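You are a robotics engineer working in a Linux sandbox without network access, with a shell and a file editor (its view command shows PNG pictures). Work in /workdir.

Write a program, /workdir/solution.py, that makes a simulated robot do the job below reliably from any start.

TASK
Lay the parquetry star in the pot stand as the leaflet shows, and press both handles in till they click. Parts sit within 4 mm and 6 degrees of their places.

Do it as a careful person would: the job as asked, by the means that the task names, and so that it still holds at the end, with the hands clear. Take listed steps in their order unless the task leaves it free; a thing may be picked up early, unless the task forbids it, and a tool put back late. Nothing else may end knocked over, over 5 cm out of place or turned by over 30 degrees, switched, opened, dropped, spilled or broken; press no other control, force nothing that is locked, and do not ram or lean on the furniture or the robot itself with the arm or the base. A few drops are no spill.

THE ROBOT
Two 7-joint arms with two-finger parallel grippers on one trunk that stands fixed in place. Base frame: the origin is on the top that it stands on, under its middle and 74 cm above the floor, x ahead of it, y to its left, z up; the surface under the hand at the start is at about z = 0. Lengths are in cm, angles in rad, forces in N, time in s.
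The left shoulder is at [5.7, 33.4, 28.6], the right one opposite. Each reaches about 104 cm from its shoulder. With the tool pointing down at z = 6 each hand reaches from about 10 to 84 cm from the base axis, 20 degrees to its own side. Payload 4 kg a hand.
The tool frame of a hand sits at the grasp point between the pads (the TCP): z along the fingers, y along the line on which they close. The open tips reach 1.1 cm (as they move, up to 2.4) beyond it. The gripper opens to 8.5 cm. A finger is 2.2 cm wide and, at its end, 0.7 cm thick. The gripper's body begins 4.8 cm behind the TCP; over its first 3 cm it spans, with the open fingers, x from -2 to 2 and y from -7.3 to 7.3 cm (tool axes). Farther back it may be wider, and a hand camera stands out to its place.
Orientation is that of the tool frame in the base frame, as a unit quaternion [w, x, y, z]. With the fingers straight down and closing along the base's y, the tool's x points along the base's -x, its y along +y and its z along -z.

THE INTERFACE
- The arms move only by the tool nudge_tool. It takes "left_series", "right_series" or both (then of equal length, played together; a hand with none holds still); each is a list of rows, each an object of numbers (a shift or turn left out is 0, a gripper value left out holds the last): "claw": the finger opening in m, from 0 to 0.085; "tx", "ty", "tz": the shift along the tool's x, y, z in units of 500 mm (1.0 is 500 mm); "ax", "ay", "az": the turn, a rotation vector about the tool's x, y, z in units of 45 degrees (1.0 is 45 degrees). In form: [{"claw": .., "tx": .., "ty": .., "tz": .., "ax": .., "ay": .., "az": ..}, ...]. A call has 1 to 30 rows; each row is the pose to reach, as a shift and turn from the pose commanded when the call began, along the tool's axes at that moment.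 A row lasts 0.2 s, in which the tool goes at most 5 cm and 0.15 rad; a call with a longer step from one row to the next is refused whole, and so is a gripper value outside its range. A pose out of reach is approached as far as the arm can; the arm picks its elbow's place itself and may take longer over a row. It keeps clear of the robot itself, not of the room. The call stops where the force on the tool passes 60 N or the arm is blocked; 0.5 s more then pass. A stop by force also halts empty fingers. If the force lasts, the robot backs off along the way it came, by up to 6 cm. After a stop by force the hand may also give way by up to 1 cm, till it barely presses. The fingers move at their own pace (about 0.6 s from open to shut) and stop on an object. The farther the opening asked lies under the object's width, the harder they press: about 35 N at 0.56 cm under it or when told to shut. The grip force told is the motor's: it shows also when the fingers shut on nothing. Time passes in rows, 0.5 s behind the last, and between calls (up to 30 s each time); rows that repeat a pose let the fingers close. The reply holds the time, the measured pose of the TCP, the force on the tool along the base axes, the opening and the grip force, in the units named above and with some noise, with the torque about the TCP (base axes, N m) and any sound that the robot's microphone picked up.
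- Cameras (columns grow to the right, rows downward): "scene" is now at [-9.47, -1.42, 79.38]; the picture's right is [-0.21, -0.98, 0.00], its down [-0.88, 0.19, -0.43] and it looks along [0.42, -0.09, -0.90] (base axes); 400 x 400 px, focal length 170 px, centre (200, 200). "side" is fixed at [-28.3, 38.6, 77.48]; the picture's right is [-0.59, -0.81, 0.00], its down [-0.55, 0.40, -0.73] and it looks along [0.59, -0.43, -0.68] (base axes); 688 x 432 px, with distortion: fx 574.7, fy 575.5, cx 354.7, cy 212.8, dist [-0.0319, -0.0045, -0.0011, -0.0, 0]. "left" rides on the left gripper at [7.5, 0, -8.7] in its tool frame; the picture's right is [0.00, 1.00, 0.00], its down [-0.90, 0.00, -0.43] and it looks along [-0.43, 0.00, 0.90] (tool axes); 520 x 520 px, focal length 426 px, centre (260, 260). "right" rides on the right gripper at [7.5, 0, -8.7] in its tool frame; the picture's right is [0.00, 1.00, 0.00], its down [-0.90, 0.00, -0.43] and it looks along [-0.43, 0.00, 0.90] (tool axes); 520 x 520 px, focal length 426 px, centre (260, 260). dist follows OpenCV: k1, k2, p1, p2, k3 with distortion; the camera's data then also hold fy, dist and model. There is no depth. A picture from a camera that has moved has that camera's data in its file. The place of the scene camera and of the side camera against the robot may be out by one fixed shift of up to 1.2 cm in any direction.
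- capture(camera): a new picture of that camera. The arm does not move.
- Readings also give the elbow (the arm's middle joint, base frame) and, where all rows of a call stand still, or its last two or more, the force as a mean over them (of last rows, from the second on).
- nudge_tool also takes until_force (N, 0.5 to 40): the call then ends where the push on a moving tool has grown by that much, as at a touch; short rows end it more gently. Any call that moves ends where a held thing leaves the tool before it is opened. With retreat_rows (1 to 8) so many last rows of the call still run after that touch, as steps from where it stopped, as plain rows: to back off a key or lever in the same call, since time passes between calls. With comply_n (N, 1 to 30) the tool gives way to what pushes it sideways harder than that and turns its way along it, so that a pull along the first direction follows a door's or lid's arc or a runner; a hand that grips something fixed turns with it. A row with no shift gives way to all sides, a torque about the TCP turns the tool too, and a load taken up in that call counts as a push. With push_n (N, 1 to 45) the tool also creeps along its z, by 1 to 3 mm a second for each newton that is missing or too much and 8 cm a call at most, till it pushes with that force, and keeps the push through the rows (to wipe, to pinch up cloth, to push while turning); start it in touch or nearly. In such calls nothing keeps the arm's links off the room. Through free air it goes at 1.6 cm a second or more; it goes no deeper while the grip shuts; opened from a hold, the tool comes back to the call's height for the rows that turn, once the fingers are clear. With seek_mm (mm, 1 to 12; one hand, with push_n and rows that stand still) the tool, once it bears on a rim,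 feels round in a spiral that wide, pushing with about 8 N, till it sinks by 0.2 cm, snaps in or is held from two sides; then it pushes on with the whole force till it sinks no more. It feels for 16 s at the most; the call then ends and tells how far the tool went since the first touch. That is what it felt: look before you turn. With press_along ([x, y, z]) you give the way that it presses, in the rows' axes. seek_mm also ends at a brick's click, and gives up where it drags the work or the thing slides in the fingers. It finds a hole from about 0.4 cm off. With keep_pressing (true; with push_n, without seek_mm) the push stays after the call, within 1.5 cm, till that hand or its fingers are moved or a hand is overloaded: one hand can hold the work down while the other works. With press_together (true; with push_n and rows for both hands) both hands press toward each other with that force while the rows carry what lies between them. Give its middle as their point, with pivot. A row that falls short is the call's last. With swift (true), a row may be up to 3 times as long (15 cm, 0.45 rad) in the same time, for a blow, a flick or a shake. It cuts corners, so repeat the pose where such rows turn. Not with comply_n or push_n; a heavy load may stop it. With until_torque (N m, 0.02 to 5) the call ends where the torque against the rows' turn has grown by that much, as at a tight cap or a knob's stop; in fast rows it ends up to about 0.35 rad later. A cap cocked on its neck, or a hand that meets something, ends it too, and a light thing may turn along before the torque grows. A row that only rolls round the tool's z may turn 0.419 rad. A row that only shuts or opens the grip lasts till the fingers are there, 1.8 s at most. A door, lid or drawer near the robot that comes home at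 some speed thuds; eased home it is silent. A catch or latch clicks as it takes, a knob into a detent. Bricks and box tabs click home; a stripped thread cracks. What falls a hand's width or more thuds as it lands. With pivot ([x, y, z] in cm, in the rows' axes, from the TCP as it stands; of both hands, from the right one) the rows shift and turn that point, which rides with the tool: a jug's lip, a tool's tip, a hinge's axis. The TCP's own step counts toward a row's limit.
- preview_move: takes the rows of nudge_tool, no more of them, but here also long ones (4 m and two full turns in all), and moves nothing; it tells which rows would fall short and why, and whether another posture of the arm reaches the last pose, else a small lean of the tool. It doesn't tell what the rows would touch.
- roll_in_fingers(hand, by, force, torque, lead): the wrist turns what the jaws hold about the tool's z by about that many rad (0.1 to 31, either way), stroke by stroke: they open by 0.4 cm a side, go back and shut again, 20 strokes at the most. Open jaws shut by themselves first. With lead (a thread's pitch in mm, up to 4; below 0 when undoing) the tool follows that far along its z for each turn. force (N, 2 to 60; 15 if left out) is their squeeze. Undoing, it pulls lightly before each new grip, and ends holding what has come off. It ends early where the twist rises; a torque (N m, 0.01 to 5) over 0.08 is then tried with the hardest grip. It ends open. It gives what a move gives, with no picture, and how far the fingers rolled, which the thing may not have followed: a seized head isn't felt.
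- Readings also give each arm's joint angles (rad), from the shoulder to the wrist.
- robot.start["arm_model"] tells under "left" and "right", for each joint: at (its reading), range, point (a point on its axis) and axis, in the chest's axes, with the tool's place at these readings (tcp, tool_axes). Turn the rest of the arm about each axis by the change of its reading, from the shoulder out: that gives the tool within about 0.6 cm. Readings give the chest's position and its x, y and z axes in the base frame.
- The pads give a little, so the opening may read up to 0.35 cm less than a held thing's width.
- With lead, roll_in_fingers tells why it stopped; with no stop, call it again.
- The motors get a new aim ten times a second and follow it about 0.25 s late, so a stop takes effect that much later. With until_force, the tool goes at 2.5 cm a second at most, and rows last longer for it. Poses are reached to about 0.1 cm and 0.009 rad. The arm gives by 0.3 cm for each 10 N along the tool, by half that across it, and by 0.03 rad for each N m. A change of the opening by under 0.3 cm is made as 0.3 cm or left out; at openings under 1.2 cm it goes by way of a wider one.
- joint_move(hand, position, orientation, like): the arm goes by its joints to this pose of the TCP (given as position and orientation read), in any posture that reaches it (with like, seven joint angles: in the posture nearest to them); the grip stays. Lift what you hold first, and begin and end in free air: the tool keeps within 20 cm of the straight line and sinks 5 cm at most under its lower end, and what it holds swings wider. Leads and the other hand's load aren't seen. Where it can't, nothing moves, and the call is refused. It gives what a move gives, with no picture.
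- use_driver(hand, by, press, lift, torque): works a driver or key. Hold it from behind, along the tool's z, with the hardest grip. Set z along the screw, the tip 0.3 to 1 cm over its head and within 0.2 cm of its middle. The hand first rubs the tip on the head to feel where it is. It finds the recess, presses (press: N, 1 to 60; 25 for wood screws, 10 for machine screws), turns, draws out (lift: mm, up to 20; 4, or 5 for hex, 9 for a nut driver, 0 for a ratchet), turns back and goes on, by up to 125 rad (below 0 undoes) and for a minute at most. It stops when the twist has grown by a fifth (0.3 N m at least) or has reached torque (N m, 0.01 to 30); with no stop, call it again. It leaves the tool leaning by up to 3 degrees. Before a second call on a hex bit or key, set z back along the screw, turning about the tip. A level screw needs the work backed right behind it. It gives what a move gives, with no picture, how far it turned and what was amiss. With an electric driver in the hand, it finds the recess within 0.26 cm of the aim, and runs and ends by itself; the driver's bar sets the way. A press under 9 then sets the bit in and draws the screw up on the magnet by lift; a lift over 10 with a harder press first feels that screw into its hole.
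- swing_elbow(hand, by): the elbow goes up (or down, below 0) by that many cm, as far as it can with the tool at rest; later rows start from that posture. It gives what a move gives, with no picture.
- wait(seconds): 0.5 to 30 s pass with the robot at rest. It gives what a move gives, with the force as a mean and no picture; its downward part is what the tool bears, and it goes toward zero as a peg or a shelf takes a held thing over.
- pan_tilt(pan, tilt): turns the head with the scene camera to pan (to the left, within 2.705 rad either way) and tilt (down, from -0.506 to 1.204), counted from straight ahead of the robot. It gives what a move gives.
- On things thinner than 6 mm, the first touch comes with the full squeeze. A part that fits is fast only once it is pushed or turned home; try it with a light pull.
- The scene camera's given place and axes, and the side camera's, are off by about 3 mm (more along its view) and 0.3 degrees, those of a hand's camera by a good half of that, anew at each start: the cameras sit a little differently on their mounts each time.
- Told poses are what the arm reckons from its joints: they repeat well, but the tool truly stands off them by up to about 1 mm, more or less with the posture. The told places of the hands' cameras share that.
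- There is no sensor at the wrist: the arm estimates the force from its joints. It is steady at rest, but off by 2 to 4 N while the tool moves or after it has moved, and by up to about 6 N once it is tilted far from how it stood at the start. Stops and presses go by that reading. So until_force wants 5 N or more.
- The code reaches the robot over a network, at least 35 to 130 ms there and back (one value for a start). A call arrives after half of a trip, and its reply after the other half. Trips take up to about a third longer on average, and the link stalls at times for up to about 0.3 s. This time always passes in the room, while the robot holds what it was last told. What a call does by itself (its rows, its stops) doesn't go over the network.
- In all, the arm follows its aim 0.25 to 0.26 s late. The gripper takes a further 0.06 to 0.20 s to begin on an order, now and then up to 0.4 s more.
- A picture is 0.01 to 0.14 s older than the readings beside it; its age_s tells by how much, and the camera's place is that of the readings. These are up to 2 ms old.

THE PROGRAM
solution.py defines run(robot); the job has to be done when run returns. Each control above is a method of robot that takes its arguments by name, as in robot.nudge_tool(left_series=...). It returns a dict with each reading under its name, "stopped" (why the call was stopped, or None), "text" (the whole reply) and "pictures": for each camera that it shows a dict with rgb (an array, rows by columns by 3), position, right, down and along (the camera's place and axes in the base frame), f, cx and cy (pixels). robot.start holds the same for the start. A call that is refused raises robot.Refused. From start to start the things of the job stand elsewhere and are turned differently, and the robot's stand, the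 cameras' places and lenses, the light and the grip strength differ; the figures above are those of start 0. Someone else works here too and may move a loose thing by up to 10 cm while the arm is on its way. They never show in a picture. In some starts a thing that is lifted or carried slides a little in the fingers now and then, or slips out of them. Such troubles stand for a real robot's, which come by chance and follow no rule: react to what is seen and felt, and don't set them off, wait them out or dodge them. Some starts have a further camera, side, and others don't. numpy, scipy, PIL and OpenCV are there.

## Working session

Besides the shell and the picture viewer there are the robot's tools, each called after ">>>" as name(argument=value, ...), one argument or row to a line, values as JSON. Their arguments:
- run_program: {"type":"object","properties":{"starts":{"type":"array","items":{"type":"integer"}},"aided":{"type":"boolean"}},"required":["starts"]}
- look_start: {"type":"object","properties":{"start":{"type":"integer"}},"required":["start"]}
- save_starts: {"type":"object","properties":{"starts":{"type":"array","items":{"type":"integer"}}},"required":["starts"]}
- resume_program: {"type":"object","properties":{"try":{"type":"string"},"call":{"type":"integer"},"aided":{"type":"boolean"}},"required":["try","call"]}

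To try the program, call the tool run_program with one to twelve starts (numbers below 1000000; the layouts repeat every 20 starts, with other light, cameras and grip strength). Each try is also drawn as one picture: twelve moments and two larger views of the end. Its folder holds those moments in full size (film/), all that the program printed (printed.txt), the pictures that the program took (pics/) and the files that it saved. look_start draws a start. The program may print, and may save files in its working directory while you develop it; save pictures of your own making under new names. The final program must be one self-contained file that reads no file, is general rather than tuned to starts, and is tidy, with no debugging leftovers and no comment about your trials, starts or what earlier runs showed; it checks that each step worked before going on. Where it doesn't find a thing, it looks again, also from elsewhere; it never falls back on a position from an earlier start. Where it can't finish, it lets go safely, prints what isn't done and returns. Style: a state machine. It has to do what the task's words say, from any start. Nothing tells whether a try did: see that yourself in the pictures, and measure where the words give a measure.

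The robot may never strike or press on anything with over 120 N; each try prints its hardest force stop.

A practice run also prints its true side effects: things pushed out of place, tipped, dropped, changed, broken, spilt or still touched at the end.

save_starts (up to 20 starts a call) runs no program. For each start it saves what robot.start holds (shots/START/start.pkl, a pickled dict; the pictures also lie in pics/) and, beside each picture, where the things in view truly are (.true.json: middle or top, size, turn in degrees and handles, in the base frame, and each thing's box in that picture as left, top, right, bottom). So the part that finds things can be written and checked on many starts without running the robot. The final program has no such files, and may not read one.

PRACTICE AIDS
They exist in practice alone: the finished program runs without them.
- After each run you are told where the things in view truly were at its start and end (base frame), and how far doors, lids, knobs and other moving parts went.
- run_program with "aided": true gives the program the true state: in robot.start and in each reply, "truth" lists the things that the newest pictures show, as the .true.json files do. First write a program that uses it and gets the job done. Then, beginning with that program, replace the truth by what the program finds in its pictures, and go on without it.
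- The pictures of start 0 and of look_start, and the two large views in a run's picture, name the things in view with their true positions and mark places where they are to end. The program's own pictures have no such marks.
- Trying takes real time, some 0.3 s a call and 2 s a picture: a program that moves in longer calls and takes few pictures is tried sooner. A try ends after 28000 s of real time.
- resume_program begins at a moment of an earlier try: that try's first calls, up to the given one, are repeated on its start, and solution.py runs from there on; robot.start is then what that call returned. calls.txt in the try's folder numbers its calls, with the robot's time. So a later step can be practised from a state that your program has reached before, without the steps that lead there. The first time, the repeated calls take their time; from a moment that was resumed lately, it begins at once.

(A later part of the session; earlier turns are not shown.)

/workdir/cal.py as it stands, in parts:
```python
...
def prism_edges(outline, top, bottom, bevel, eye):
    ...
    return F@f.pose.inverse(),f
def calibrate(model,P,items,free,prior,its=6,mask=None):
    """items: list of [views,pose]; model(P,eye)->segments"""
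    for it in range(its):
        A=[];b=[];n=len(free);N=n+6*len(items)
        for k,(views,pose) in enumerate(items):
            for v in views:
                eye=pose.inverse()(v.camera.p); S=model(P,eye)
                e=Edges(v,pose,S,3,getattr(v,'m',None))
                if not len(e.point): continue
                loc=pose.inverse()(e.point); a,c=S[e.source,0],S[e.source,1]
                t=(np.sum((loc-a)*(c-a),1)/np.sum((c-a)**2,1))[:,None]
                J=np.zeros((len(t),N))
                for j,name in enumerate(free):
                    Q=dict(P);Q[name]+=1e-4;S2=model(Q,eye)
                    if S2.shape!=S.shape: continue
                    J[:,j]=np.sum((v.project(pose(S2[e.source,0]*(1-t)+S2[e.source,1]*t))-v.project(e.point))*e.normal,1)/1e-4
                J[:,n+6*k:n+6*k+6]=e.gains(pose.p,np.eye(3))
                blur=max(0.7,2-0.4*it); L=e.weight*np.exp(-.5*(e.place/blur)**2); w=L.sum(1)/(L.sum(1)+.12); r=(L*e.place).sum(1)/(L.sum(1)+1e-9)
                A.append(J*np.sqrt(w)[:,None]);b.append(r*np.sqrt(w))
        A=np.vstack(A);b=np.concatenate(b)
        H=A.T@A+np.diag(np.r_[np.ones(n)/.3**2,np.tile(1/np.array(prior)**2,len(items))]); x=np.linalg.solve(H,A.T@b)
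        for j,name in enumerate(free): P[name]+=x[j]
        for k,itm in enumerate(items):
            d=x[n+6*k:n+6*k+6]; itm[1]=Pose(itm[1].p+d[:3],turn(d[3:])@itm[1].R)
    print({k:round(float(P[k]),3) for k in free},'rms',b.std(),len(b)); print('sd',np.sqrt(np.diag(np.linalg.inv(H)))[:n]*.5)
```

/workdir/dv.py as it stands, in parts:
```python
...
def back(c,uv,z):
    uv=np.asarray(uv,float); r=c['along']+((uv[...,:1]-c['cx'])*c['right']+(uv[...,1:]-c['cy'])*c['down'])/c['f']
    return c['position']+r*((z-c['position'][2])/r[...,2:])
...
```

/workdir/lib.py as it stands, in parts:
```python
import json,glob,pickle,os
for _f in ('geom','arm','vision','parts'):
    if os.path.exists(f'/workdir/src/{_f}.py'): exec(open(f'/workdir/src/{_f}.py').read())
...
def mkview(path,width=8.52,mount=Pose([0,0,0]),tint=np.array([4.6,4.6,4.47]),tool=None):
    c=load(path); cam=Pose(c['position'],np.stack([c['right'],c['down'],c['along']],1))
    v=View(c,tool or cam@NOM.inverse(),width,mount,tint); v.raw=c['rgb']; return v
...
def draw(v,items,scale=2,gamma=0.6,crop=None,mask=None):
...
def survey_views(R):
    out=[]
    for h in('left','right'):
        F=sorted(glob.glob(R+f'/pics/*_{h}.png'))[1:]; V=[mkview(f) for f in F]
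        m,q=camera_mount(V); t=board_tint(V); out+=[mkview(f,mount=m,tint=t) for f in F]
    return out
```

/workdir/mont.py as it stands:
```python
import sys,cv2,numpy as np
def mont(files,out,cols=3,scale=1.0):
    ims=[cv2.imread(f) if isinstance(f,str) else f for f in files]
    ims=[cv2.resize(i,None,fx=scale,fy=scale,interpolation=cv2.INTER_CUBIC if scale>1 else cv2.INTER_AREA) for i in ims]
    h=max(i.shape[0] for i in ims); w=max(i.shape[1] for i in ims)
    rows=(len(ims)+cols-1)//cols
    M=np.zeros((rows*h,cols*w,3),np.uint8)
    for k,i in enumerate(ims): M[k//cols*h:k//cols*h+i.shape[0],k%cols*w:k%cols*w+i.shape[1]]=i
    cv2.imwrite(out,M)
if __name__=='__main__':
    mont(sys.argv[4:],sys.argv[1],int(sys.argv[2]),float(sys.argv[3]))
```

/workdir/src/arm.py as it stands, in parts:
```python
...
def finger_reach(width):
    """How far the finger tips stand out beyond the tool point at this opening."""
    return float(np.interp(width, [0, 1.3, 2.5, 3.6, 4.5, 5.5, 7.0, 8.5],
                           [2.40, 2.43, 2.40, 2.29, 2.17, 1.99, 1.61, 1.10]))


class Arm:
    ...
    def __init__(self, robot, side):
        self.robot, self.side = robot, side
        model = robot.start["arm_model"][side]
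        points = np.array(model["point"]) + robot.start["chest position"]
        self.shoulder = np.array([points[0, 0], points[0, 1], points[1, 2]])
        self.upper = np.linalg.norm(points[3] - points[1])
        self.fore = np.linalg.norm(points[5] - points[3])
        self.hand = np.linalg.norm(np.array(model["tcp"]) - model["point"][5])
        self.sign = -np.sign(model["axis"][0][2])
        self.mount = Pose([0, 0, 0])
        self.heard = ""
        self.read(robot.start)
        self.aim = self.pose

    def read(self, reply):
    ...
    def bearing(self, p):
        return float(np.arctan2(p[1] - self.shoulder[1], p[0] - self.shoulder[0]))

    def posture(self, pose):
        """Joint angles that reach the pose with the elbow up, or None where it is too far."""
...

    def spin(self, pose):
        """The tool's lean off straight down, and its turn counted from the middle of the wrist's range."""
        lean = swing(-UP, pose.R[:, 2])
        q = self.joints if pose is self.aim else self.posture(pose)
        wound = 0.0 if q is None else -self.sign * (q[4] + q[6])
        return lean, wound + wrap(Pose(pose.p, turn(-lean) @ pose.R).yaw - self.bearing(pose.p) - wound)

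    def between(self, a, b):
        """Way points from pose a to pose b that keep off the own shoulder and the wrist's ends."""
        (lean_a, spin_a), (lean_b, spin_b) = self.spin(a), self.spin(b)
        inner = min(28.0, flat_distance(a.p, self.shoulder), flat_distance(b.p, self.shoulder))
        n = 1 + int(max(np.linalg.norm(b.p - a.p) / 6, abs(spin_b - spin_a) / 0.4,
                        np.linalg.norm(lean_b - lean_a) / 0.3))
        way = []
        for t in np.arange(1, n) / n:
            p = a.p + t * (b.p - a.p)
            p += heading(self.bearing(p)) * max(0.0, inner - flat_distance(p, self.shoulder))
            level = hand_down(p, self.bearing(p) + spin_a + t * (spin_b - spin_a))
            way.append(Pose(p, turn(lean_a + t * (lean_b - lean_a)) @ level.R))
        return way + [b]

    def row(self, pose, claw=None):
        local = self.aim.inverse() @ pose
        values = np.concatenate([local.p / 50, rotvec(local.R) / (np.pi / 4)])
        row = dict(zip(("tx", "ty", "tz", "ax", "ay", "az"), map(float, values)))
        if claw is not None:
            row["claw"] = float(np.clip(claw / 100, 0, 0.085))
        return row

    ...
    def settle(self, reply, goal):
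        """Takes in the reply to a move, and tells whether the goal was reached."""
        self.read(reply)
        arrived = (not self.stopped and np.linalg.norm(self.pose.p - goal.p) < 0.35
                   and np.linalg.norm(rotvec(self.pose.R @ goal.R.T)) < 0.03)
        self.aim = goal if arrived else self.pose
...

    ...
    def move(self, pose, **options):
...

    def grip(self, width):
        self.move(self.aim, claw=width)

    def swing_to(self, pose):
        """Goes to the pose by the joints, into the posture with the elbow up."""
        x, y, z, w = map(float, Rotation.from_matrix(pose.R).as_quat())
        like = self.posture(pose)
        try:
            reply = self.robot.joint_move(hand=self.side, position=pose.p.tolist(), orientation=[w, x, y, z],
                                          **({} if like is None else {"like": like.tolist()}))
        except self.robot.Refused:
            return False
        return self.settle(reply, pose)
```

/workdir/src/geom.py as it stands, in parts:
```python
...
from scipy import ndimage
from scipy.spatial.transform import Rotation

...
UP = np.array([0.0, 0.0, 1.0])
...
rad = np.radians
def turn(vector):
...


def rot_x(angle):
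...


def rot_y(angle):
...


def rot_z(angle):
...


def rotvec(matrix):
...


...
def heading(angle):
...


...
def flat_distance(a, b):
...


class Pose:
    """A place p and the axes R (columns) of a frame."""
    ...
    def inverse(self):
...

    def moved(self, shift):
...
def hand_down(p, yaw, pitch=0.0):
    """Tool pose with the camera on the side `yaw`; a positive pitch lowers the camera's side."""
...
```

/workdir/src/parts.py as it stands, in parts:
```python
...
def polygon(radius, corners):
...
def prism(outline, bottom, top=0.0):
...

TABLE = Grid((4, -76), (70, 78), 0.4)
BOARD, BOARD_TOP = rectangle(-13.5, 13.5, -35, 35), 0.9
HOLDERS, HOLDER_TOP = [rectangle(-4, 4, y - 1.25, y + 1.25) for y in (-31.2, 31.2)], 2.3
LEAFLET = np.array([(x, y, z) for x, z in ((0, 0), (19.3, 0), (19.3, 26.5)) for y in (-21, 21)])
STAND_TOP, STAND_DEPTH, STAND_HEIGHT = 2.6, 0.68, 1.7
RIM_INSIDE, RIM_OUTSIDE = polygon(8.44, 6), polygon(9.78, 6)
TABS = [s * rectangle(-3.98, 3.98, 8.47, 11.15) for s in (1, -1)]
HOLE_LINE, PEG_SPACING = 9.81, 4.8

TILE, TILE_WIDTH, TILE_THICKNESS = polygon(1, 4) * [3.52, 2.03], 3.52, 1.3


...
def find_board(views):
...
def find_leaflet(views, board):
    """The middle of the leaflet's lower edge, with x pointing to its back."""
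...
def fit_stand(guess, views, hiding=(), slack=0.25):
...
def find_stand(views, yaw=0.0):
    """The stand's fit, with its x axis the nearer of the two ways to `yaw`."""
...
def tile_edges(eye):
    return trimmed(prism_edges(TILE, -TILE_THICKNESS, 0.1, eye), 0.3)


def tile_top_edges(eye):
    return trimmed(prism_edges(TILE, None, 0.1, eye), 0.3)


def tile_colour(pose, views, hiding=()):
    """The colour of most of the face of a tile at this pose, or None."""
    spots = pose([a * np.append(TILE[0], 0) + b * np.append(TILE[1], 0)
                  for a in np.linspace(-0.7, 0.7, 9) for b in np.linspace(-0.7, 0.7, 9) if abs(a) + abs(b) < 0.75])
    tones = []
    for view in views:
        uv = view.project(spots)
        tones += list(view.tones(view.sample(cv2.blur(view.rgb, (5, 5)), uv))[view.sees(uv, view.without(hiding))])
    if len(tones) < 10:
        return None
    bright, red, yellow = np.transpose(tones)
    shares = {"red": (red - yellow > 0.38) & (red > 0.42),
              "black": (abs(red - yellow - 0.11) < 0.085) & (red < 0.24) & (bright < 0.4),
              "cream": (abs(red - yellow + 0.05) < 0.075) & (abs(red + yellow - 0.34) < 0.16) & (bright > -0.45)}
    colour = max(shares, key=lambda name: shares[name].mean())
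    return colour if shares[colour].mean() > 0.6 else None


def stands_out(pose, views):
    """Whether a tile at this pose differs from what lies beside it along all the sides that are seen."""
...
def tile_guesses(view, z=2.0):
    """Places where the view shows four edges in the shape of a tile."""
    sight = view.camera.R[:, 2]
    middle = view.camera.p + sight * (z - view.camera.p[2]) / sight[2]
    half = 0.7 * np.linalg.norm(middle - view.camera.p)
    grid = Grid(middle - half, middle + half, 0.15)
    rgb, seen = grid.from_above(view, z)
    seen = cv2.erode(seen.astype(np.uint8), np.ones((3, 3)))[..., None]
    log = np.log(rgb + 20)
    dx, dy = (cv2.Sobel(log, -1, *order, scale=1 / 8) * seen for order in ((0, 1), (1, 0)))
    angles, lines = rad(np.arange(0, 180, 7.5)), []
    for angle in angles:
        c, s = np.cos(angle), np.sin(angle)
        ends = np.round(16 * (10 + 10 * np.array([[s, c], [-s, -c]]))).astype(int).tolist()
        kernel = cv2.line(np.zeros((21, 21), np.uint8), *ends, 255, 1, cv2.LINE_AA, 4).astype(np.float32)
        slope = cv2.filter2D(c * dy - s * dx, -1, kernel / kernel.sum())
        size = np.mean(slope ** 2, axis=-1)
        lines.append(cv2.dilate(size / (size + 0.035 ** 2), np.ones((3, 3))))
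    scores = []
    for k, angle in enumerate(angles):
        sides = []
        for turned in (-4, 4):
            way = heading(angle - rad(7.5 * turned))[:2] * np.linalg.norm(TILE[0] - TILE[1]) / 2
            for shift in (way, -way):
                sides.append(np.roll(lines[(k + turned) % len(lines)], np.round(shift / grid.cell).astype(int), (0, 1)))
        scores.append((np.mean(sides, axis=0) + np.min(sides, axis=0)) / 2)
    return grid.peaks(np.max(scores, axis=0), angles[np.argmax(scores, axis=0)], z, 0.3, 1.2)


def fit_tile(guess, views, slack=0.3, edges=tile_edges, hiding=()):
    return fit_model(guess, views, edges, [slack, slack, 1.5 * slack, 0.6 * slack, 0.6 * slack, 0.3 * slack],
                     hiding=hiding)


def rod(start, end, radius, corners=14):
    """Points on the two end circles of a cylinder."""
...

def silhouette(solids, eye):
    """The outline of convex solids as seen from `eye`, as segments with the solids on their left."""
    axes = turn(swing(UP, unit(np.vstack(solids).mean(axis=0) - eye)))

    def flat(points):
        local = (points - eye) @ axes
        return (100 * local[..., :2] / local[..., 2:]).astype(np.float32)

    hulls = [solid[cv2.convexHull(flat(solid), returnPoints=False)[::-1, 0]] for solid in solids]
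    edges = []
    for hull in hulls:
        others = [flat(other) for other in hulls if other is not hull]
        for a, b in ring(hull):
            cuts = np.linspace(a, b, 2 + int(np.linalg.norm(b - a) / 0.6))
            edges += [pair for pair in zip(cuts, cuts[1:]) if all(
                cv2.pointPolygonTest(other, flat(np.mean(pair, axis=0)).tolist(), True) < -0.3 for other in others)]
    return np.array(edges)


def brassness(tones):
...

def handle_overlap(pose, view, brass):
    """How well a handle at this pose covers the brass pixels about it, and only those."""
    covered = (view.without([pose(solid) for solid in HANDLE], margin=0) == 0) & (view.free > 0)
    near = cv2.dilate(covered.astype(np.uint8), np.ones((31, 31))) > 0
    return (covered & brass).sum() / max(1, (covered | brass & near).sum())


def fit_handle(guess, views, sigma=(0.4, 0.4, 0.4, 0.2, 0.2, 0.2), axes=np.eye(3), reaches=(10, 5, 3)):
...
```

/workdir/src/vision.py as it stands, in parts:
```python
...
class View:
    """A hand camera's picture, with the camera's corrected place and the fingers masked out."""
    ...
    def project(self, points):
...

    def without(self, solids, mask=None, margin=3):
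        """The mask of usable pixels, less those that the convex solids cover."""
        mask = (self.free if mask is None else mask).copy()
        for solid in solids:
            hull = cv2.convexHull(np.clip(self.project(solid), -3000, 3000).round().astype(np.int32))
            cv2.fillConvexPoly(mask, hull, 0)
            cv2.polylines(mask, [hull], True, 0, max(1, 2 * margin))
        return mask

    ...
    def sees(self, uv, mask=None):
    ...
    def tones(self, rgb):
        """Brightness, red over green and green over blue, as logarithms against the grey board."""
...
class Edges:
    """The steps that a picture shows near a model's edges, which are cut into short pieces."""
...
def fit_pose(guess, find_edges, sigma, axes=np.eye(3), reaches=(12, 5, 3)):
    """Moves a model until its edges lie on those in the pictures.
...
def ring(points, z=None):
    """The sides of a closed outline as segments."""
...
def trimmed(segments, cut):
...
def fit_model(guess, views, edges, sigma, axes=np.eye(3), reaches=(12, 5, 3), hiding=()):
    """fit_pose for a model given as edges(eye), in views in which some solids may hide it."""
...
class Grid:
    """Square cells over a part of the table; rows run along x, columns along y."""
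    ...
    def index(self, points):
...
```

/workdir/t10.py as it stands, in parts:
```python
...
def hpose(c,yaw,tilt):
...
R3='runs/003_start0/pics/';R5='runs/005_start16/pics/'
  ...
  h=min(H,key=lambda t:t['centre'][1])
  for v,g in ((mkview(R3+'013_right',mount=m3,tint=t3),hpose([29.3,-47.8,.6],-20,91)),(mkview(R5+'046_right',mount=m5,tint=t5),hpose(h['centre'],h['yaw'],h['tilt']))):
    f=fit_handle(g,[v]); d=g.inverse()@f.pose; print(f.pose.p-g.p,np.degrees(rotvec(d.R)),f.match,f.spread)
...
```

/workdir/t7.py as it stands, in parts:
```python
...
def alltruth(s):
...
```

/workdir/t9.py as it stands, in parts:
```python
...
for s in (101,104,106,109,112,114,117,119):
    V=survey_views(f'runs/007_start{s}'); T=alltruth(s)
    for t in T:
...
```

View /workdir/v/a.png

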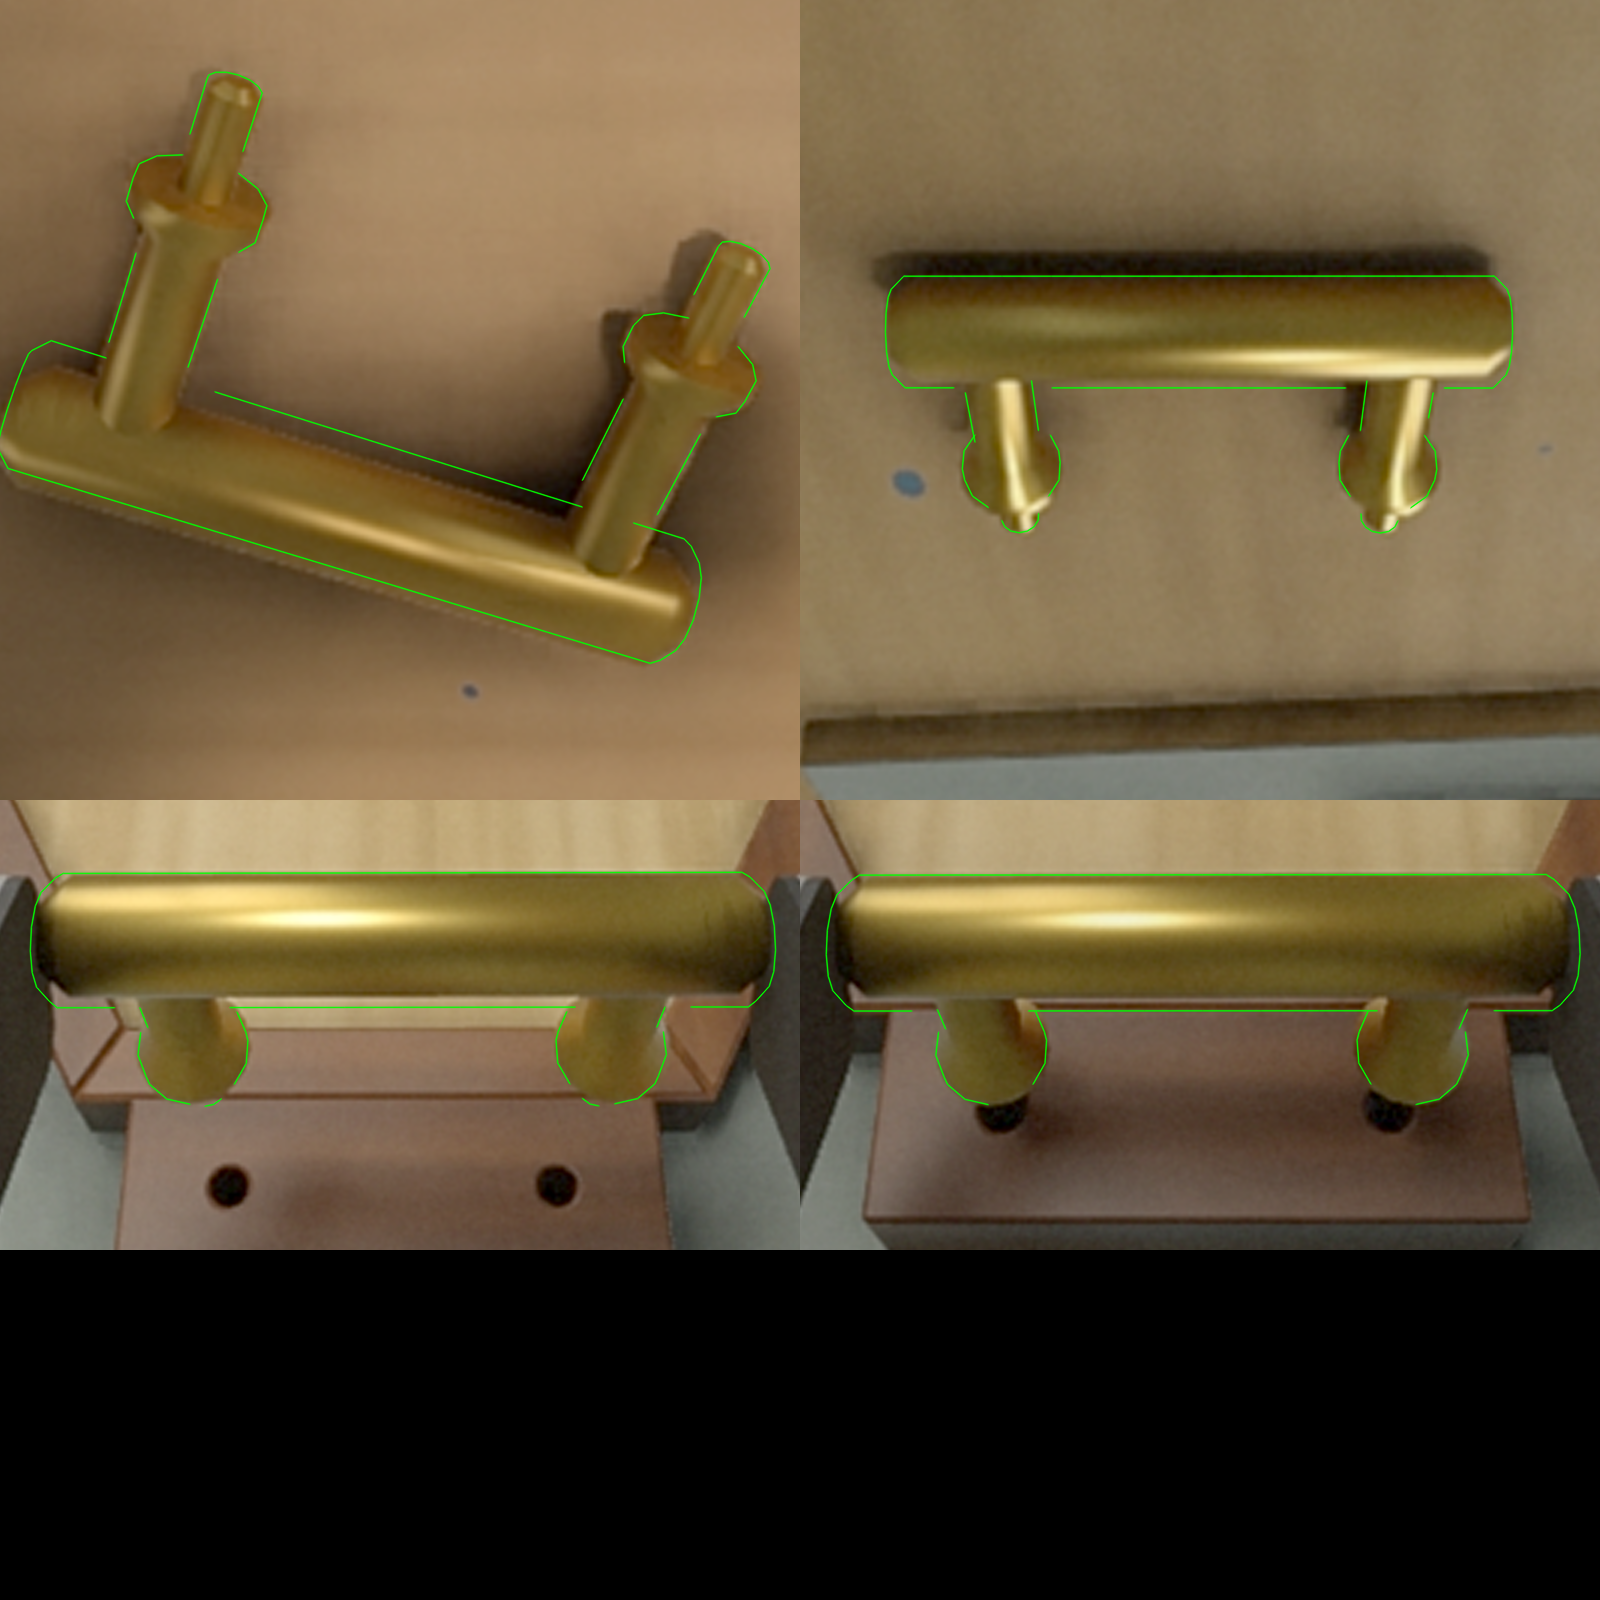

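```bash
cd /workdir && cat > t11.py <<'EOF'
from t10 import *
import lib
exec(open('cal.py').read()[open('cal.py').read().index('def calibrate'):])
def hs(D):
    bar = np.vstack([rod((0, -D['L'], 0), (0, D['L'], 0), D['bar']-D['ch']), rod((0, -D['L']+D['ch'], 0), (0, D['L']-D['ch'], 0), D['bar'])])
    out=[bar]
    for y in(-2.4,2.4):
        out+=[rod((0,y,D['c0']),(0,y,0),D['post']),np.vstack([rod((0,y,D['c0']),(0,y,D['c1']),D['collar']),rod((0,y,D['c1']),(0,y,D['c2']),D['post'])]),
              np.vstack([rod((0,y,D['end']+.08),(0,y,D['c0']),D['peg']),rod((0,y,D['end']),(0,y,D['c0']),D['peg']-.08)])]
    return out
D=dict(L=3.5,bar=.6,ch=.2,post=.41,collar=.65,c0=-2.9,c1=-2.8,c2=-2.45,end=-4.0,peg=.25)
lib.HANDLE=hs(D)
h=[t for t in alltruth(16) if 'handle' in t['name']][0]
items=[]
for v,g in ((mkview(R3+'013_right',mount=m3,tint=t3),hpose([29.3,-47.8,.6],-20,91)),(mkview(R3+'015_right',mount=m3,tint=t3),hpose([29.3,-47.8,.6],-20,91)),(mkview(R5+'046_right',mount=m5,tint=t5),hpose(h['centre'],h['yaw'],h['tilt']))):
    items.append([[v],fit_handle(g,[v],(.2,.2,.1,.02,.02,.05)).pose])
for k in('051','053','060','062'):
    v=mkview(R5+k+'_right',7.0,mount=m5,tint=t5); g=v.tool@Pose([0.15,0,1.55],mkview(R5+'060_right').tool.R.T@rot_z(mkview(R5+'060_right').tool.yaw))
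    f=fit_handle(g,[v],(.2,.03,.2,.01,.1,.01),v.tool.R); items.append([[v],f.pose]); print((v.tool.inverse()@f.pose).p,np.degrees(rotvec(g.R.T@f.pose.R)),round(f.match,2),f.spread)
for s in (101,104,106,109,112,114,117,119):
    V=survey_views(f'runs/007_start{s}')
    for t in alltruth(s):
        if 'handle' in t['name'] and t['tilt']>80 and t['tilt']<95:
            g=hpose(t['centre'],t['yaw'],t['tilt']); W=[w for w in V if w.sees(w.project(g.p[None]))[0]]
            items.append([W,fit_handle(g,W,(.2,.2,.1,.03,.03,.05)).pose])
calibrate(lambda P,eye:silhouette(hs(P),eye),D,items,['bar','ch','post','collar','c0','c1','c2','end','peg','L'],[.1,.1,.02,.01,.01,.02],8)
mont([draw(V[0],[(p(silhouette(hs(D),p.inverse()(V[0].camera.p))),(0,255,0))],3,crop=(p([0,0,-1.3]),350))[100:600] for V,p in [items[k] for k in(0,2,4,5)]],'v/a.png',2)
for V,p in items[3:7]: print((V[0].tool.inverse()@p).p,np.degrees(rotvec(V[0].tool.R.T@p.R)))
# tiles
items=[]
for R,m,names,s in((R3,m3,('002','007','009','015'),0),(R5,m5,('028',),16)):
    for k in names:
        v=mkview(R+k+'_right',mount=m)
        for t in alltruth(s):
            if 'diamond' in t['name'] and t['tilt']==0:
                g=Pose(np.array(t['centre'])+[0,0,.6],rot_z(rad(t['yaw'])))
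                if v.sees(v.project(g(ring(TILE,0.)[:,0]))).mean()<.7: continue
                f=fit_model(g,[v],tile_edges,[.2,.2,.1,.005,.005,.05]); f2=fit_tile(g,[v]); items.append([[v],f.pose]); print(t['name'][:5],f.pose.p-g.p,round(f.match,2),'free',f2.pose.p-g.p,round(np.degrees(f2.pose.tilt),1),round(f2.match,2))
P=dict(w=3.52,c=.1,h=-1.3)
calibrate(lambda P,eye:trimmed(prism_edges(TILE*P['w']/3.52,P['h'],P['c'],eye),.3),P,items,['w','c','h'],[1,1,.001,1e-4,1e-4,.1],6)
EOF
python t11.py
```

```text
[-0.3  -0.09  0.11] 0.9637570908941866
[0.13 0.   1.79] [-0.46  1.25 -0.39] 0.93 [0.02 0.02 0.04 0.01 0.01 0.  ]
[0.12 0.02 1.79] [-0.32  0.99 -0.26] 0.91 [0.02 0.02 0.04 0.   0.01 0.  ]
[ 0.13 -0.    1.79] [-0.46  1.04 -0.37] 0.9 [0.02 0.02 0.04 0.01 0.01 0.  ]
[0.11 0.02 1.82] [-0.2   1.38 -0.41] 0.87 [0.02 0.02 0.04 0.01 0.01 0.  ]
{'bar': 0.591, 'ch': 0.276, 'post': 0.329, 'collar': 0.646, 'c0': -2.905, 'c1': -2.657, 'c2': -2.41, 'end': -3.996, 'peg': 0.223, 'L': 3.499} rms 0.4812482521396729 1748
sd [0.   0.01 0.   0.   0.01 0.01 0.02 0.   0.   0.  ]
[ 0.18 -0.01  1.74] [154.6   -0.3   91.72]
[0.18 0.01 1.71] [-155.04    0.33  -91.39]
[0.16 0.03 1.76] [-154.65    0.28  -91.5 ]
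[0.15 0.   1.77] [154.63  -0.23  92.01]
black [0.14 0.01 0.02] 0.96 free [0.1  0.02 0.03] 4.7 0.96
cream [0.05 0.03 0.04] 0.83 free [ 0.07  0.06 -0.05] 8.9 0.93
red d [0.17 0.04 0.04] 0.98 free [0.15 0.15 0.22] 5.1 0.98
black [0.05 0.03 0.11] 0.93 free [0.02 0.03 0.19] 1.2 0.93
black [0.06 0.02 0.02] 0.87 free [-0.03  0.    0.11] 1.4 0.87
red d [ 0.04 -0.04  0.04] 0.83 free [ 0.06 -0.06 -0.07] 4.4 0.82
black [-0.05 -0.1  -0.  ] 0.82 free [0.23 0.3  0.39] 17.7 0.97
cream [-0.05 -0.1   0.04] 0.62 free [0.28 0.18 0.29] 2.5 0.86
red d [-0.05 -0.08  0.04] 0.6 free [-0.06 -0.03  0.06] 4.9 0.68
red d [ 0.02 -0.06  0.12] 0.95 free [ 0.   -0.04  0.2 ] 1.4 0.96
{'w': 3.523, 'c': 0.059, 'h': -1.243} rms 0.48193076528843576 160
sd [0.01 0.02 0.02]
```

View /workdir/v/a.png

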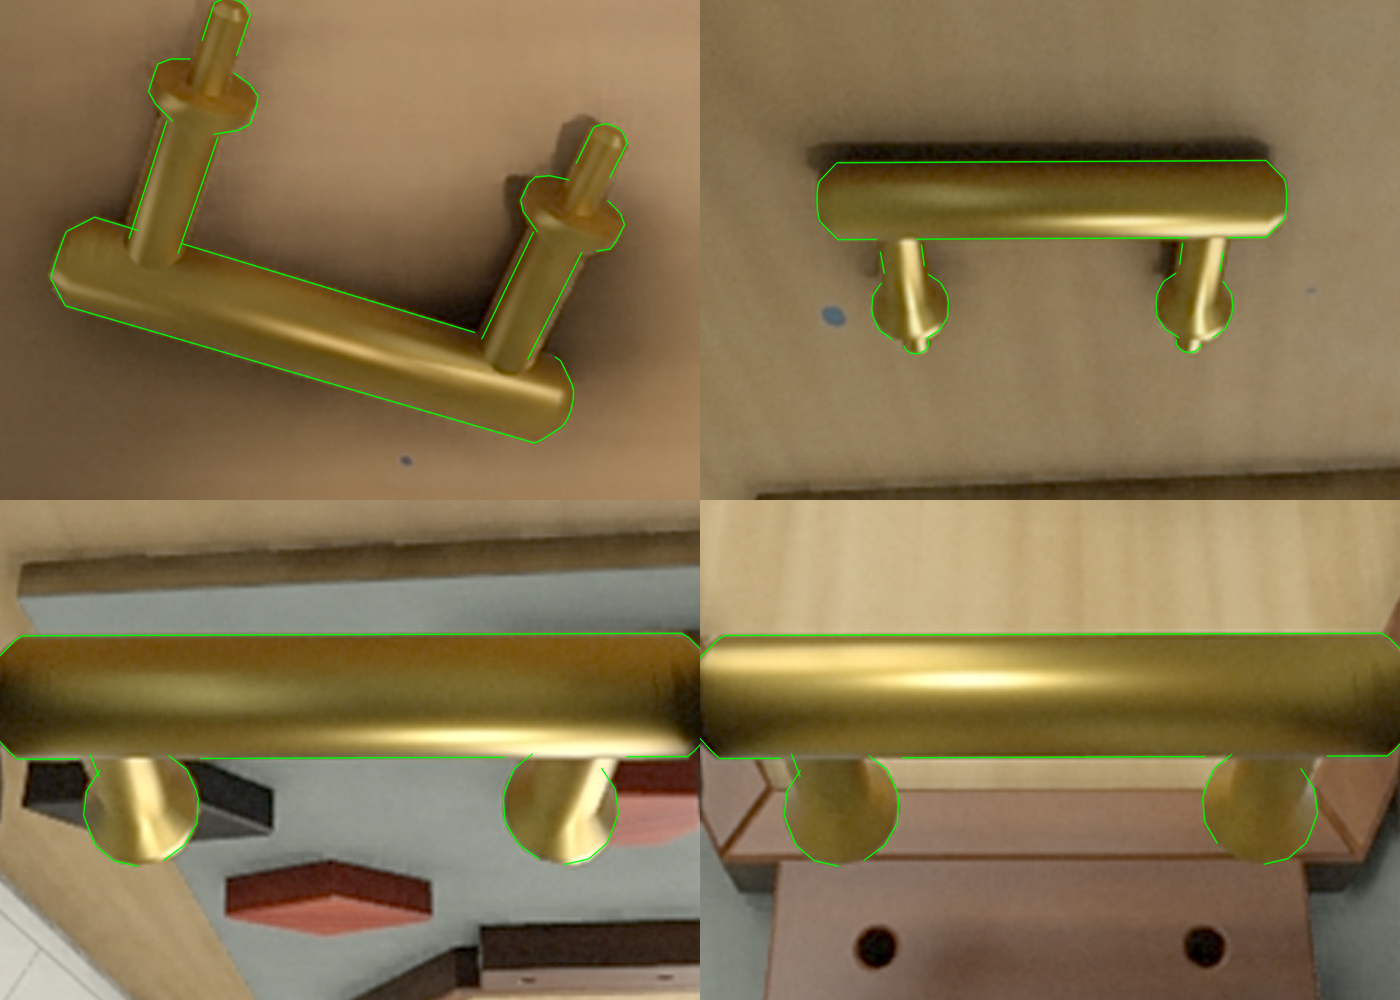

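```bash
cd /workdir && python - <<'EOF'
s=open('src/parts.py').read()
a=s.index('def fit_tile('); b=s.index('def silhouette'); c=s.index('def handle_overlap')
mid='''def fit_tile(guess, views, flat=False, edges=tile_edges, hiding=(), reaches=(12, 5, 3)):
    sigma = [0.3, 0.3, 0.06, 0, 0, 0.1] if flat else [0.3, 0.3, 0.4, 0.17, 0.17, 0.1]
    return fit_model(guess, views, edges, sigma, reaches=reaches, hiding=hiding)


'''
tail='''def brass_pixels(view):
    brass = (brassness(view.tones(view.rgb)) > 0.5) & (view.free > 0) & (view.rgb[..., 0] > 25)
    return ndimage.binary_fill_holes(ndimage.binary_opening(brass, np.ones((3, 3))))


def handle_overlap(pose, view, brass):
    """How well a handle at this pose covers the brass pixels about it, and only those."""
    covered = view.free - view.without([pose(solid) for solid in HANDLE], margin=0)
    x, y, w, h = cv2.boundingRect(covered)
    window = np.s_[max(0, y - 15):y + h + 15, max(0, x - 15):x + w + 15]
    covered, brass = covered[window] > 0, brass[window]
    return (covered & brass).sum() / max(1, (covered | brass).sum())


def handle_guesses(view, level):
    """For each large patch of brass, the poses of a lying or standing handle that cover it best."""
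    brass = brass_pixels(view)
    labels, count = ndimage.label(ndimage.binary_dilation(brass, iterations=3))
    for label in range(1, count + 1):
        rows, columns = np.nonzero(brass & (labels == label))
        if len(rows) < 200:
            continue
        pixel = np.array([columns.mean(), rows.mean()])
        ground = level(view.back(pixel, 1.5))[0]
        poses = []
        for tilt, height, middle in ((0, 2.9, 0.6), (70, 0.9, 1.0), (90, 0.6, 1.0), (115, 0.6, 1.0)):
            for yaw in rad(np.arange(0, 360 if tilt else 180, 10)):
                R = rot_z(yaw) @ rot_y(rad(tilt))
                poses.append(Pose(view.back(pixel, ground + height) + middle * R[:, 2], R))
        ranked = sorted(((handle_overlap(pose, view, brass), pose) for pose in poses), key=lambda pair: -pair[0])
        if ranked[0][0] > 0.35:
            yield [pose for _, pose in ranked[:4]]


def fit_handle(guess, views, sigma=(0.4, 0.4, 0.4, 0.2, 0.2, 0.2), axes=np.eye(3), reaches=(12, 5, 3)):
    images = [brassness(view.tones(view.rgb)) for view in views]

    def find_edges(pose, reach):
        outlines = [silhouette(HANDLE, pose.inverse()(view.camera.p)) for view in views]
        return [Edges(view, pose, outline, reach, image=shown) for view, outline, image in zip(views, outlines, images)
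                for shown in ((image, None) if reach > 4 else (None,))]

    return fit_pose(guess, find_edges, sigma, axes, reaches)
'''
s=s[:a]+mid+s[b:c]+tail
s=s.replace('''TABLE = Grid(''','''def rod(*rings):
    """Points on circles about the z axis, each given by its height and radius."""
    return np.vstack([ring(polygon(radius, 14), z)[:, 0] for z, radius in rings])


TABLE = Grid(''')
s=s.replace('''TILE_THICKNESS = polygon(1, 4) * [3.52, 2.03], 3.52, 1.3
''','''TILE_THICKNESS = polygon(1, 4) * [3.52, 2.03], 3.55, 1.3

BAR_LENGTH, BAR_WIDTH, COLLAR, PEG_END = 7.0, 1.2, 2.9, 4.0
HANDLE = [rod((-3.5, 0.33), (-3.23, 0.6), (3.23, 0.6), (3.5, 0.33)) @ rot_x(np.pi / 2)]
HANDLE += [piece + (0, side * PEG_SPACING / 2, 0) for side in (-1, 1) for piece in (
    rod((0, 0.37), (-COLLAR, 0.37)), rod((-2.42, 0.37), (-2.68, 0.65), (-COLLAR, 0.65)),
    rod((-COLLAR, 0.23), (0.08 - PEG_END, 0.23), (-PEG_END, 0.15)))]
''')
s=s.replace("prism_edges(TILE, -TILE_THICKNESS, 0.1, eye)","prism_edges(TILE, -TILE_THICKNESS, 0.08, eye)").replace("prism_edges(TILE, None, 0.1, eye)","prism_edges(TILE, None, 0.12, eye)")
s=s.replace("(abs(red + yellow - 0.34) < 0.16)","(abs(red + yellow - 0.31) < 0.14)")
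s=s.replace('''    sight = view.camera.R[:, 2]
    middle = view.camera.p + sight * (z - view.camera.p[2]) / sight[2]
''','''    middle = view.back(view.centre, z)
''')
open('src/parts.py','w').write(s)
s=open('src/vision.py').read()
s=s.replace('''    def without(self''','''    def back(self, pixel, z):
        """The point at the height z that shows at this pixel."""
        sight = self.camera.R @ np.append((pixel - self.centre) / self.f, 1)
        return self.camera.p + sight * (z - self.camera.p[2]) / min(sight[2], -0.05)

    def shows(self, points):
        """The share of the points that lie in the usable part of the picture."""
        return float(self.sees(self.project(points)).mean())

    def without(self''')
open('src/vision.py','w').write(s)

s=open('src/arm.py').read()
a=s.index('    def between('); b=s.index('    def row(')
s=s[:a]+'''    def way_to(self, goal):
        """Way points to the goal that keep off the own shoulder and the ends of the wrist's range."""
        start = self.aim
        (lean_a, spin_a), (lean_b, spin_b) = self.spin(start, self.joints), self.spin(goal, self.posture(goal))
        inner = min(28.0, flat_distance(start.p, self.shoulder), flat_distance(goal.p, self.shoulder))
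        n = 1 + int(max(np.linalg.norm(goal.p - start.p) / 3, abs(spin_b - spin_a) / 0.25,
                        np.linalg.norm(lean_b - lean_a) / 0.2))
        way = []
        for t in np.arange(1, n) / n:
            p = start.p + t * (goal.p - start.p)
            p += heading(self.bearing(p)) * max(0.0, inner - flat_distance(p, self.shoulder))
            level = hand_down(p, self.bearing(p) + spin_a + t * (spin_b - spin_a))
            way.append(Pose(p, turn(lean_a + t * (lean_b - lean_a)) @ level.R))
        return [start, *way, goal]

'''+s[b:]
s=s.replace("def spin(self, pose):","def spin(self, pose, q):").replace("        q = self.joints if pose is self.aim else self.posture(pose)\n","")
s=s.replace('''    def grip(self''','''    def move_exactly(self, pose, point, tolerance=0.04, **options):
        """Moves there, and corrects until a point of the tool frame lies within the tolerance."""
        arrived = self.move(pose, **options)
        for _ in range(7):
            error = pose(point) - self.pose(point)
            if not arrived or np.linalg.norm(error * [1, 1, 0.5]) < tolerance:
                break
            self.aim = pose.moved(-0.6 * error)
            arrived = self.move(pose, **options)
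        return arrived

    def grip(self''')
s=s.replace('''    def swing_to(''','''    def raise_elbow(self):
        self.settle(self.robot.swing_elbow(hand=self.side, by=30), self.aim)

    def look(self):
        picture = self.robot.capture(camera=self.side)["pictures"][self.side]
        return View(picture, self.pose, self.width, self.mount, self.tint)

    def swing_to(''')
s=s.replace("self.mount = Pose([0, 0, 0])","self.mount, self.tint = Pose([0, 0, 0]), None")
open('src/arm.py','w').write(s)
s=open('src/geom.py').read()
s=s.replace("from scipy.spatial.transform","from scipy.spatial import ConvexHull\nfrom scipy.spatial.transform")
open('src/geom.py','w').write(s)
EOF
cat > src/scene.py <<'EOF'


# ---------------------------------------------------------------- what is where

ORDER = ("cream", "black", "red", "handle")
HALF_TURN = Pose([0, 0, 0], rot_z(np.pi))


def lattice(x, y, z, step):
    axes = [np.linspace(a, b, 1 + int(np.ceil(abs(b - a) / step))) for a, b in (x, y, z)]
    return np.stack(np.meshgrid(*axes), axis=-1).reshape(-1, 3)


HAND_BODY = np.vstack([lattice((-2.6, 2.6), (-8, 8), (-9.5, -3), 2.2), lattice((6, 10.6), (-2, 2), (-12, -7.7), 2.2),
                       lattice((-6, -3), (-2.5, 2.5), (-12.5, -7.7), 2.5), lattice((3, 8.6), (-5.2, 5.2), (-17, -13), 2.7),
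                       lattice((-4.5, 4.5), (-4.5, 4.5), (-35, -10), 3)])


def hand_points(width):
    """Points that fill the hand at this opening, in the tool frame."""
    tip, half = finger_reach(width), width / 2
    finger = np.vstack([lattice((-0.85, 0.85), (half, half + 0.66), (tip, tip), 0.45),
                        lattice((-1.1, 1.1), (half, half + 0.66), (tip - 3.7, tip - 0.25), 0.7),
                        lattice((-0.8, 0.8), (half + 1.35, half + 1.35), (tip - 3.9, tip - 1.1), 0.8),
                        lattice((-1.8, 1.8), (half, half + 3), (tip - 5.7, tip - 3.9), 1.5)])
    return np.vstack([finger, finger * [1, -1, 1], HAND_BODY])


class Room:
    """Convex obstacles on the table."""

    def __init__(self, solids):
        self.solids = [(s.min(axis=0), s.max(axis=0), ConvexHull(s).equations) for s in solids]

    def gap(self, points, enough=3.0):
        """The least distance of the points from the table and the obstacles, up to `enough`."""
        gap = min(enough, points[:, 2].min())
        for low, high, planes in self.solids:
            near = points[np.all((points > low - gap - 1) & (points < high + gap + 1), axis=1)] if gap > -1 else ()
            if len(near):
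                gap = min(gap, (near @ planes[:, :3].T + planes[:, 3]).max(axis=1).min())
        return gap


class Thing:
    """A tile (origin: the middle of its top, x along it) or a handle (the bar's middle, y along it, pegs at -z)."""

    def __init__(self, kind, pose):
        self.kind, self.pose, self.failures = kind, pose, 0
        self.is_handle = kind == "handle"

    def solids(self):
        return [self.pose(solid) for solid in (HANDLE if self.is_handle else [prism(TILE, -TILE_THICKNESS)])]

    def points(self):
        """Points on the thing, in its own frame."""
        if self.is_handle:
            return np.vstack([HANDLE[0] * [1, 0.4, 1], *HANDLE])[::2]
        outline = np.vstack([np.linspace(a, b, 5) for a, b in ring(TILE)])
        return prism(np.vstack([outline, outline / 2]), -TILE_THICKNESS)


class Place:
    """Where a part belongs, in the stand's frame."""

    def __init__(self, kind, pose):
        self.kind, self.pose = kind, pose
        self.filled, self.clicked, self.nudges = False, False, 0


def leaflet_pattern():
    """A cream and black star, red tiles between its points and a handle on each tab.

    The tiles are set about a millimetre toward the middle, which keeps them off the rim.
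    """
    top = TILE_THICKNESS - STAND_DEPTH
    rings = (("cream", (-90, 30, 150), 3.6, 0), ("black", (90, -30, -150), 3.6, 0), ("red", range(0, 360, 60), 6.22, 90))
    return ([Place(kind, Pose(radius * heading(rad(angle)) + top * UP, rot_z(rad(angle + across))))
             for kind, angles, radius, across in rings for angle in angles]
            + [Place("handle", Pose((0, side * HOLE_LINE, COLLAR), rot_z(np.pi / 2))) for side in (-1, 1)])


class Scene:
    """The board, the leaflet, the stand with its places, and the loose parts."""

    def __init__(self, arms):
        self.posts = [np.array([0.0, 0.0, 0.0])] + [arm.shoulder * [1, 1, 0] for arm in arms]
        self.board = self.leaflet = self.stand = None
        self.places, self.loose = leaflet_pattern(), []

    def laid(self):
        return [Thing(place.kind, self.stand @ place.pose) for place in self.places if place.filled]

    def open_places(self):
        """The places of the step that is due."""
        for kind in ORDER:
            places = [place for place in self.places if place.kind == kind and not place.filled]
            if places:
                return places
        return []

    def room(self, without=None):
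        solids = [self.board(prism(BOARD, -BOARD_TOP)), self.leaflet(LEAFLET),
                  *(self.board(prism(holder, 0, HOLDER_TOP - BOARD_TOP)) for holder in HOLDERS),
                  *(self.stand(prism(outline, -STAND_HEIGHT)) for outline in (RIM_OUTSIDE, *TABS)),
                  *(post + prism(polygon(6, 8), 0, 12) for post in self.posts)]
        return Room(solids + [s for thing in self.laid() + self.loose if thing is not without for s in thing.solids()])

    def level(self, points):
        """The heights of what a loose part would lie on at these points."""
        layers = [(self.board, BOARD, BOARD_TOP), *((self.board, holder, HOLDER_TOP) for holder in HOLDERS),
                  *((self.stand, outline, STAND_TOP) for outline in (RIM_OUTSIDE, *TABS)),
                  (self.stand, RIM_INSIDE, STAND_TOP - STAND_DEPTH),
                  *((tile.pose, 1.04 * TILE, STAND_TOP - STAND_DEPTH + TILE_THICKNESS)
                    for tile in self.laid() if not tile.is_handle)]
        points = np.atleast_2d(points)
        heights = np.zeros(len(points))
        for frame, outline, z in layers:
            inside = [cv2.pointPolygonTest(outline.astype(np.float32), p[:2].tolist(), False) > 0
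                      for p in frame.inverse()(points)]
            heights[inside] = z
        return heights

    def on_leaflet(self, p, view):
        """Whether the leaflet is what the view shows at this point."""
        return not view.sees(view.project(p[None]), view.without([self.leaflet(LEAFLET)], view.whole))[0]

    def over_stand(self, thing):
        x, y, _ = self.stand.inverse()(thing.pose.p)
        return np.hypot(x, y) < 10 or (abs(x) < 6 and abs(y) < 13)

    def refit_stand(self, views, hiding=(), slack=0.25):
        fit = fit_stand(self.stand, views, [*hiding, *(s for thing in self.laid() for s in thing.solids())], slack)
        if fit.match < 0.62 or fit.shown < 0.12:
            return False
        self.stand = fit.pose
        return True

    def locate_tile(self, guess, views):
        """The fit of a loose tile near the guess: flat on what is under it, unless the pictures show otherwise."""
        free = fit_tile(guess, views)
        under = self.level(free.pose(ring(0.8 * TILE, 0.0)[:, 0]))
        ground = self.level(free.pose.p)[0]
        if under.max() > ground + 0.1:
            return free
        eye = views[-1].camera.p
        p = eye + (free.pose.p - eye) * (ground + TILE_THICKNESS - eye[2]) / (free.pose.p[2] - eye[2])
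        flat = fit_tile(Pose(p, rot_z(free.pose.yaw)), views, flat=True)
        return flat if flat.match > free.match - (0.15 if under.min() == ground else 0.05) else free

    def find_tiles(self, views):
        found, tried = [], [tile.pose for tile in self.laid() if not tile.is_handle]
        for view in views:
            for guess in tile_guesses(view):
                pixel = view.project(guess.p)
                guess = Pose(view.back(pixel, max(2.0, self.level(guess.p)[0] + 1.0)), guess.R)
                near = [w for w in views if w.shows(guess(ring(TILE, 0.0)[:, 0])) >= 0.5]
                if (not near or self.on_leaflet(guess.p, view) or not tile_colour(guess, [view])
                        or any(flat_distance(guess.p, pose.p) < 0.8 for pose in tried)):
                    continue
                fit = self.locate_tile(guess, [w for w in near if w is not view] + [view])
                colour = tile_colour(fit.pose, near)
                if colour and fit.match > 0.62 and fit.shown > 0.45 and stands_out(fit.pose, near):
                    tried.append(fit.pose)
                    found.append((fit.match * np.sqrt(fit.shown), Thing(colour, fit.pose)))
        tiles = []
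        for _, tile in sorted(found, key=lambda pair: -pair[0]):
            if not any(self.same(tile, other) for other in tiles + self.laid()):
                tiles.append(tile)
        return tiles

    def find_handles(self, views):
        handles, brass = [], [brass_pixels(view) for view in views]
        for view in views:
            for guesses in handle_guesses(view, self.level):
                middle = guesses[0].p
                if self.on_leaflet(middle, view) or any(self.same(Thing("handle", guesses[0]), other)
                                                        for other in handles + self.laid()):
                    continue
                near = [k for k, w in enumerate(views) if w.shows(guesses[0](np.vstack(HANDLE))) > 0.5]
                rated = []
                for guess in guesses if near else ():
                    fit = fit_handle(guess, [views[k] for k in near])
                    overlap = np.mean([handle_overlap(fit.pose, views[k], brass[k]) for k in near])
                    rated.append((fit.match * overlap, fit.pose))
                score, pose = max(rated, key=lambda pair: pair[0], default=(0, None))
                if score > 0.3:
                    handles.append(Thing("handle", pose))
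        return handles

    @staticmethod
    def same(a, b):
        if a.is_handle or b.is_handle:
            return a.kind == b.kind and flat_distance(a.pose.p, b.pose.p) < 3
        return a.kind == b.kind and flat_distance(a.pose.p, b.pose.p) < 2.5 and abs(a.pose.p[2] - b.pose.p[2]) < 1.0

    def scan(self, views):
        """Brings the list of loose parts up to date with what the views show."""
        found = self.find_tiles(views) + self.find_handles(views)
        unseen = []
        for old in self.loose:
            shown = max(view.shows(old.pose(old.points())) for view in views)
            twins = [new for new in found if self.same(old, new)]
            if twins:
                twins[0].failures = old.failures
                if shown < 0.9:
                    twins[0].pose = old.pose
            elif shown < 0.9:
                unseen.append(old)
        self.loose = unseen + found
EOF
sed -i "s/'vision','parts')/'vision','parts','scene')/" lib.py
cat > t12.py <<'EOF'
from t7 import *
class A: shoulder=np.array([5.7,33.4,28.6])
class B: shoulder=np.array([5.7,-33.4,28.6])
def compare(things,T):
    T=[t for t in T if 'diamond' in t['name'] or 'handle' in t['name']]; used=set(); out=[]
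    for th in things:
        P=th.pose([0,0,-1.7 if th.is_handle else -.65]); i=int(np.argmin([flat_distance(P,t['centre']) for t in T])); t=T[i]
        if flat_distance(P,t['centre'])>.5 or th.kind not in t['name'] or abs(np.degrees(th.pose.tilt)-t['tilt'])>9 or abs(P[2]-t['centre'][2])>.4 or i in used:
            out.append(f"{th.kind} {P.round(1)} err {(P-t['centre']).round(1)} tilt {np.degrees(th.pose.tilt):.0f}/{t['tilt']:.0f}")
        used.add(i)
    return out+[f"MISSED {t['name']} {t['centre']}" for i,t in enumerate(T) if i not in used]
if __name__=='__main__':
 for s in (101,104,106,109,112,114,117,119):
    V=survey_views(f'runs/007_start{s}'); S=Scene([A,B]); t0=time.time()
    S.board=find_board(V); S.leaflet=find_leaflet(V,S.board); S.stand=find_stand(V).pose; S.scan(V)
    print(s,len(S.loose),round(time.time()-t0,1),compare(S.loose,alltruth(s)))
EOF
python t12.py
```

```text
101 14 7.6 ['cream [ 23.1 -28.8   1.1] err [-0.1 -0.1 -0.5] tilt 7/0', 'handle [ 29.1 -42.3   0.9] err [ 0.1 -0.2 -0.3] tilt 57/110']
104 13 6.5 ['cream [ 23.  -33.5   1.3] err [-0.2  0.2 -0.3] tilt 13/0', 'handle [33.4 29.5  0.3] err [-0.1  0.  -0.3] tilt 102/91', 'MISSED black diamond [45.8, -34.6, 1.5]']
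106 14 6.0 ['black [ 26.8 -31.8   1.3] err [-0.2  0.3 -0.3] tilt 16/0', 'handle [45.1 11.5  0. ] err [ 0.1  0.2 -0.6] tilt 88/91']
109 14 5.8 ['handle [32.  41.2 -0.8] err [-0.1  0.2 -1.9] tilt 79/88']
112 14 6.3 ['handle [ 36.5 -37.1   0.8] err [ 0.  -0.3 -0.7] tilt 89/91']
114 14 5.7 ['cream [ 23.  -33.5   1.2] err [-0.2  0.2 -0.4] tilt 14/0', 'handle [ 22.9 -46.1   0.3] err [-0.2 -0.  -0.7] tilt 73/72']
117 14 5.6 ['handle [ 31.5 -36.7   0.6] err [ 0.  -0.4 -0.3] tilt 118/101']
119 14 6.2 ['handle [39.2 37.5  1.5] err [ 0.  -0.2  0.4] tilt 123/88']
```

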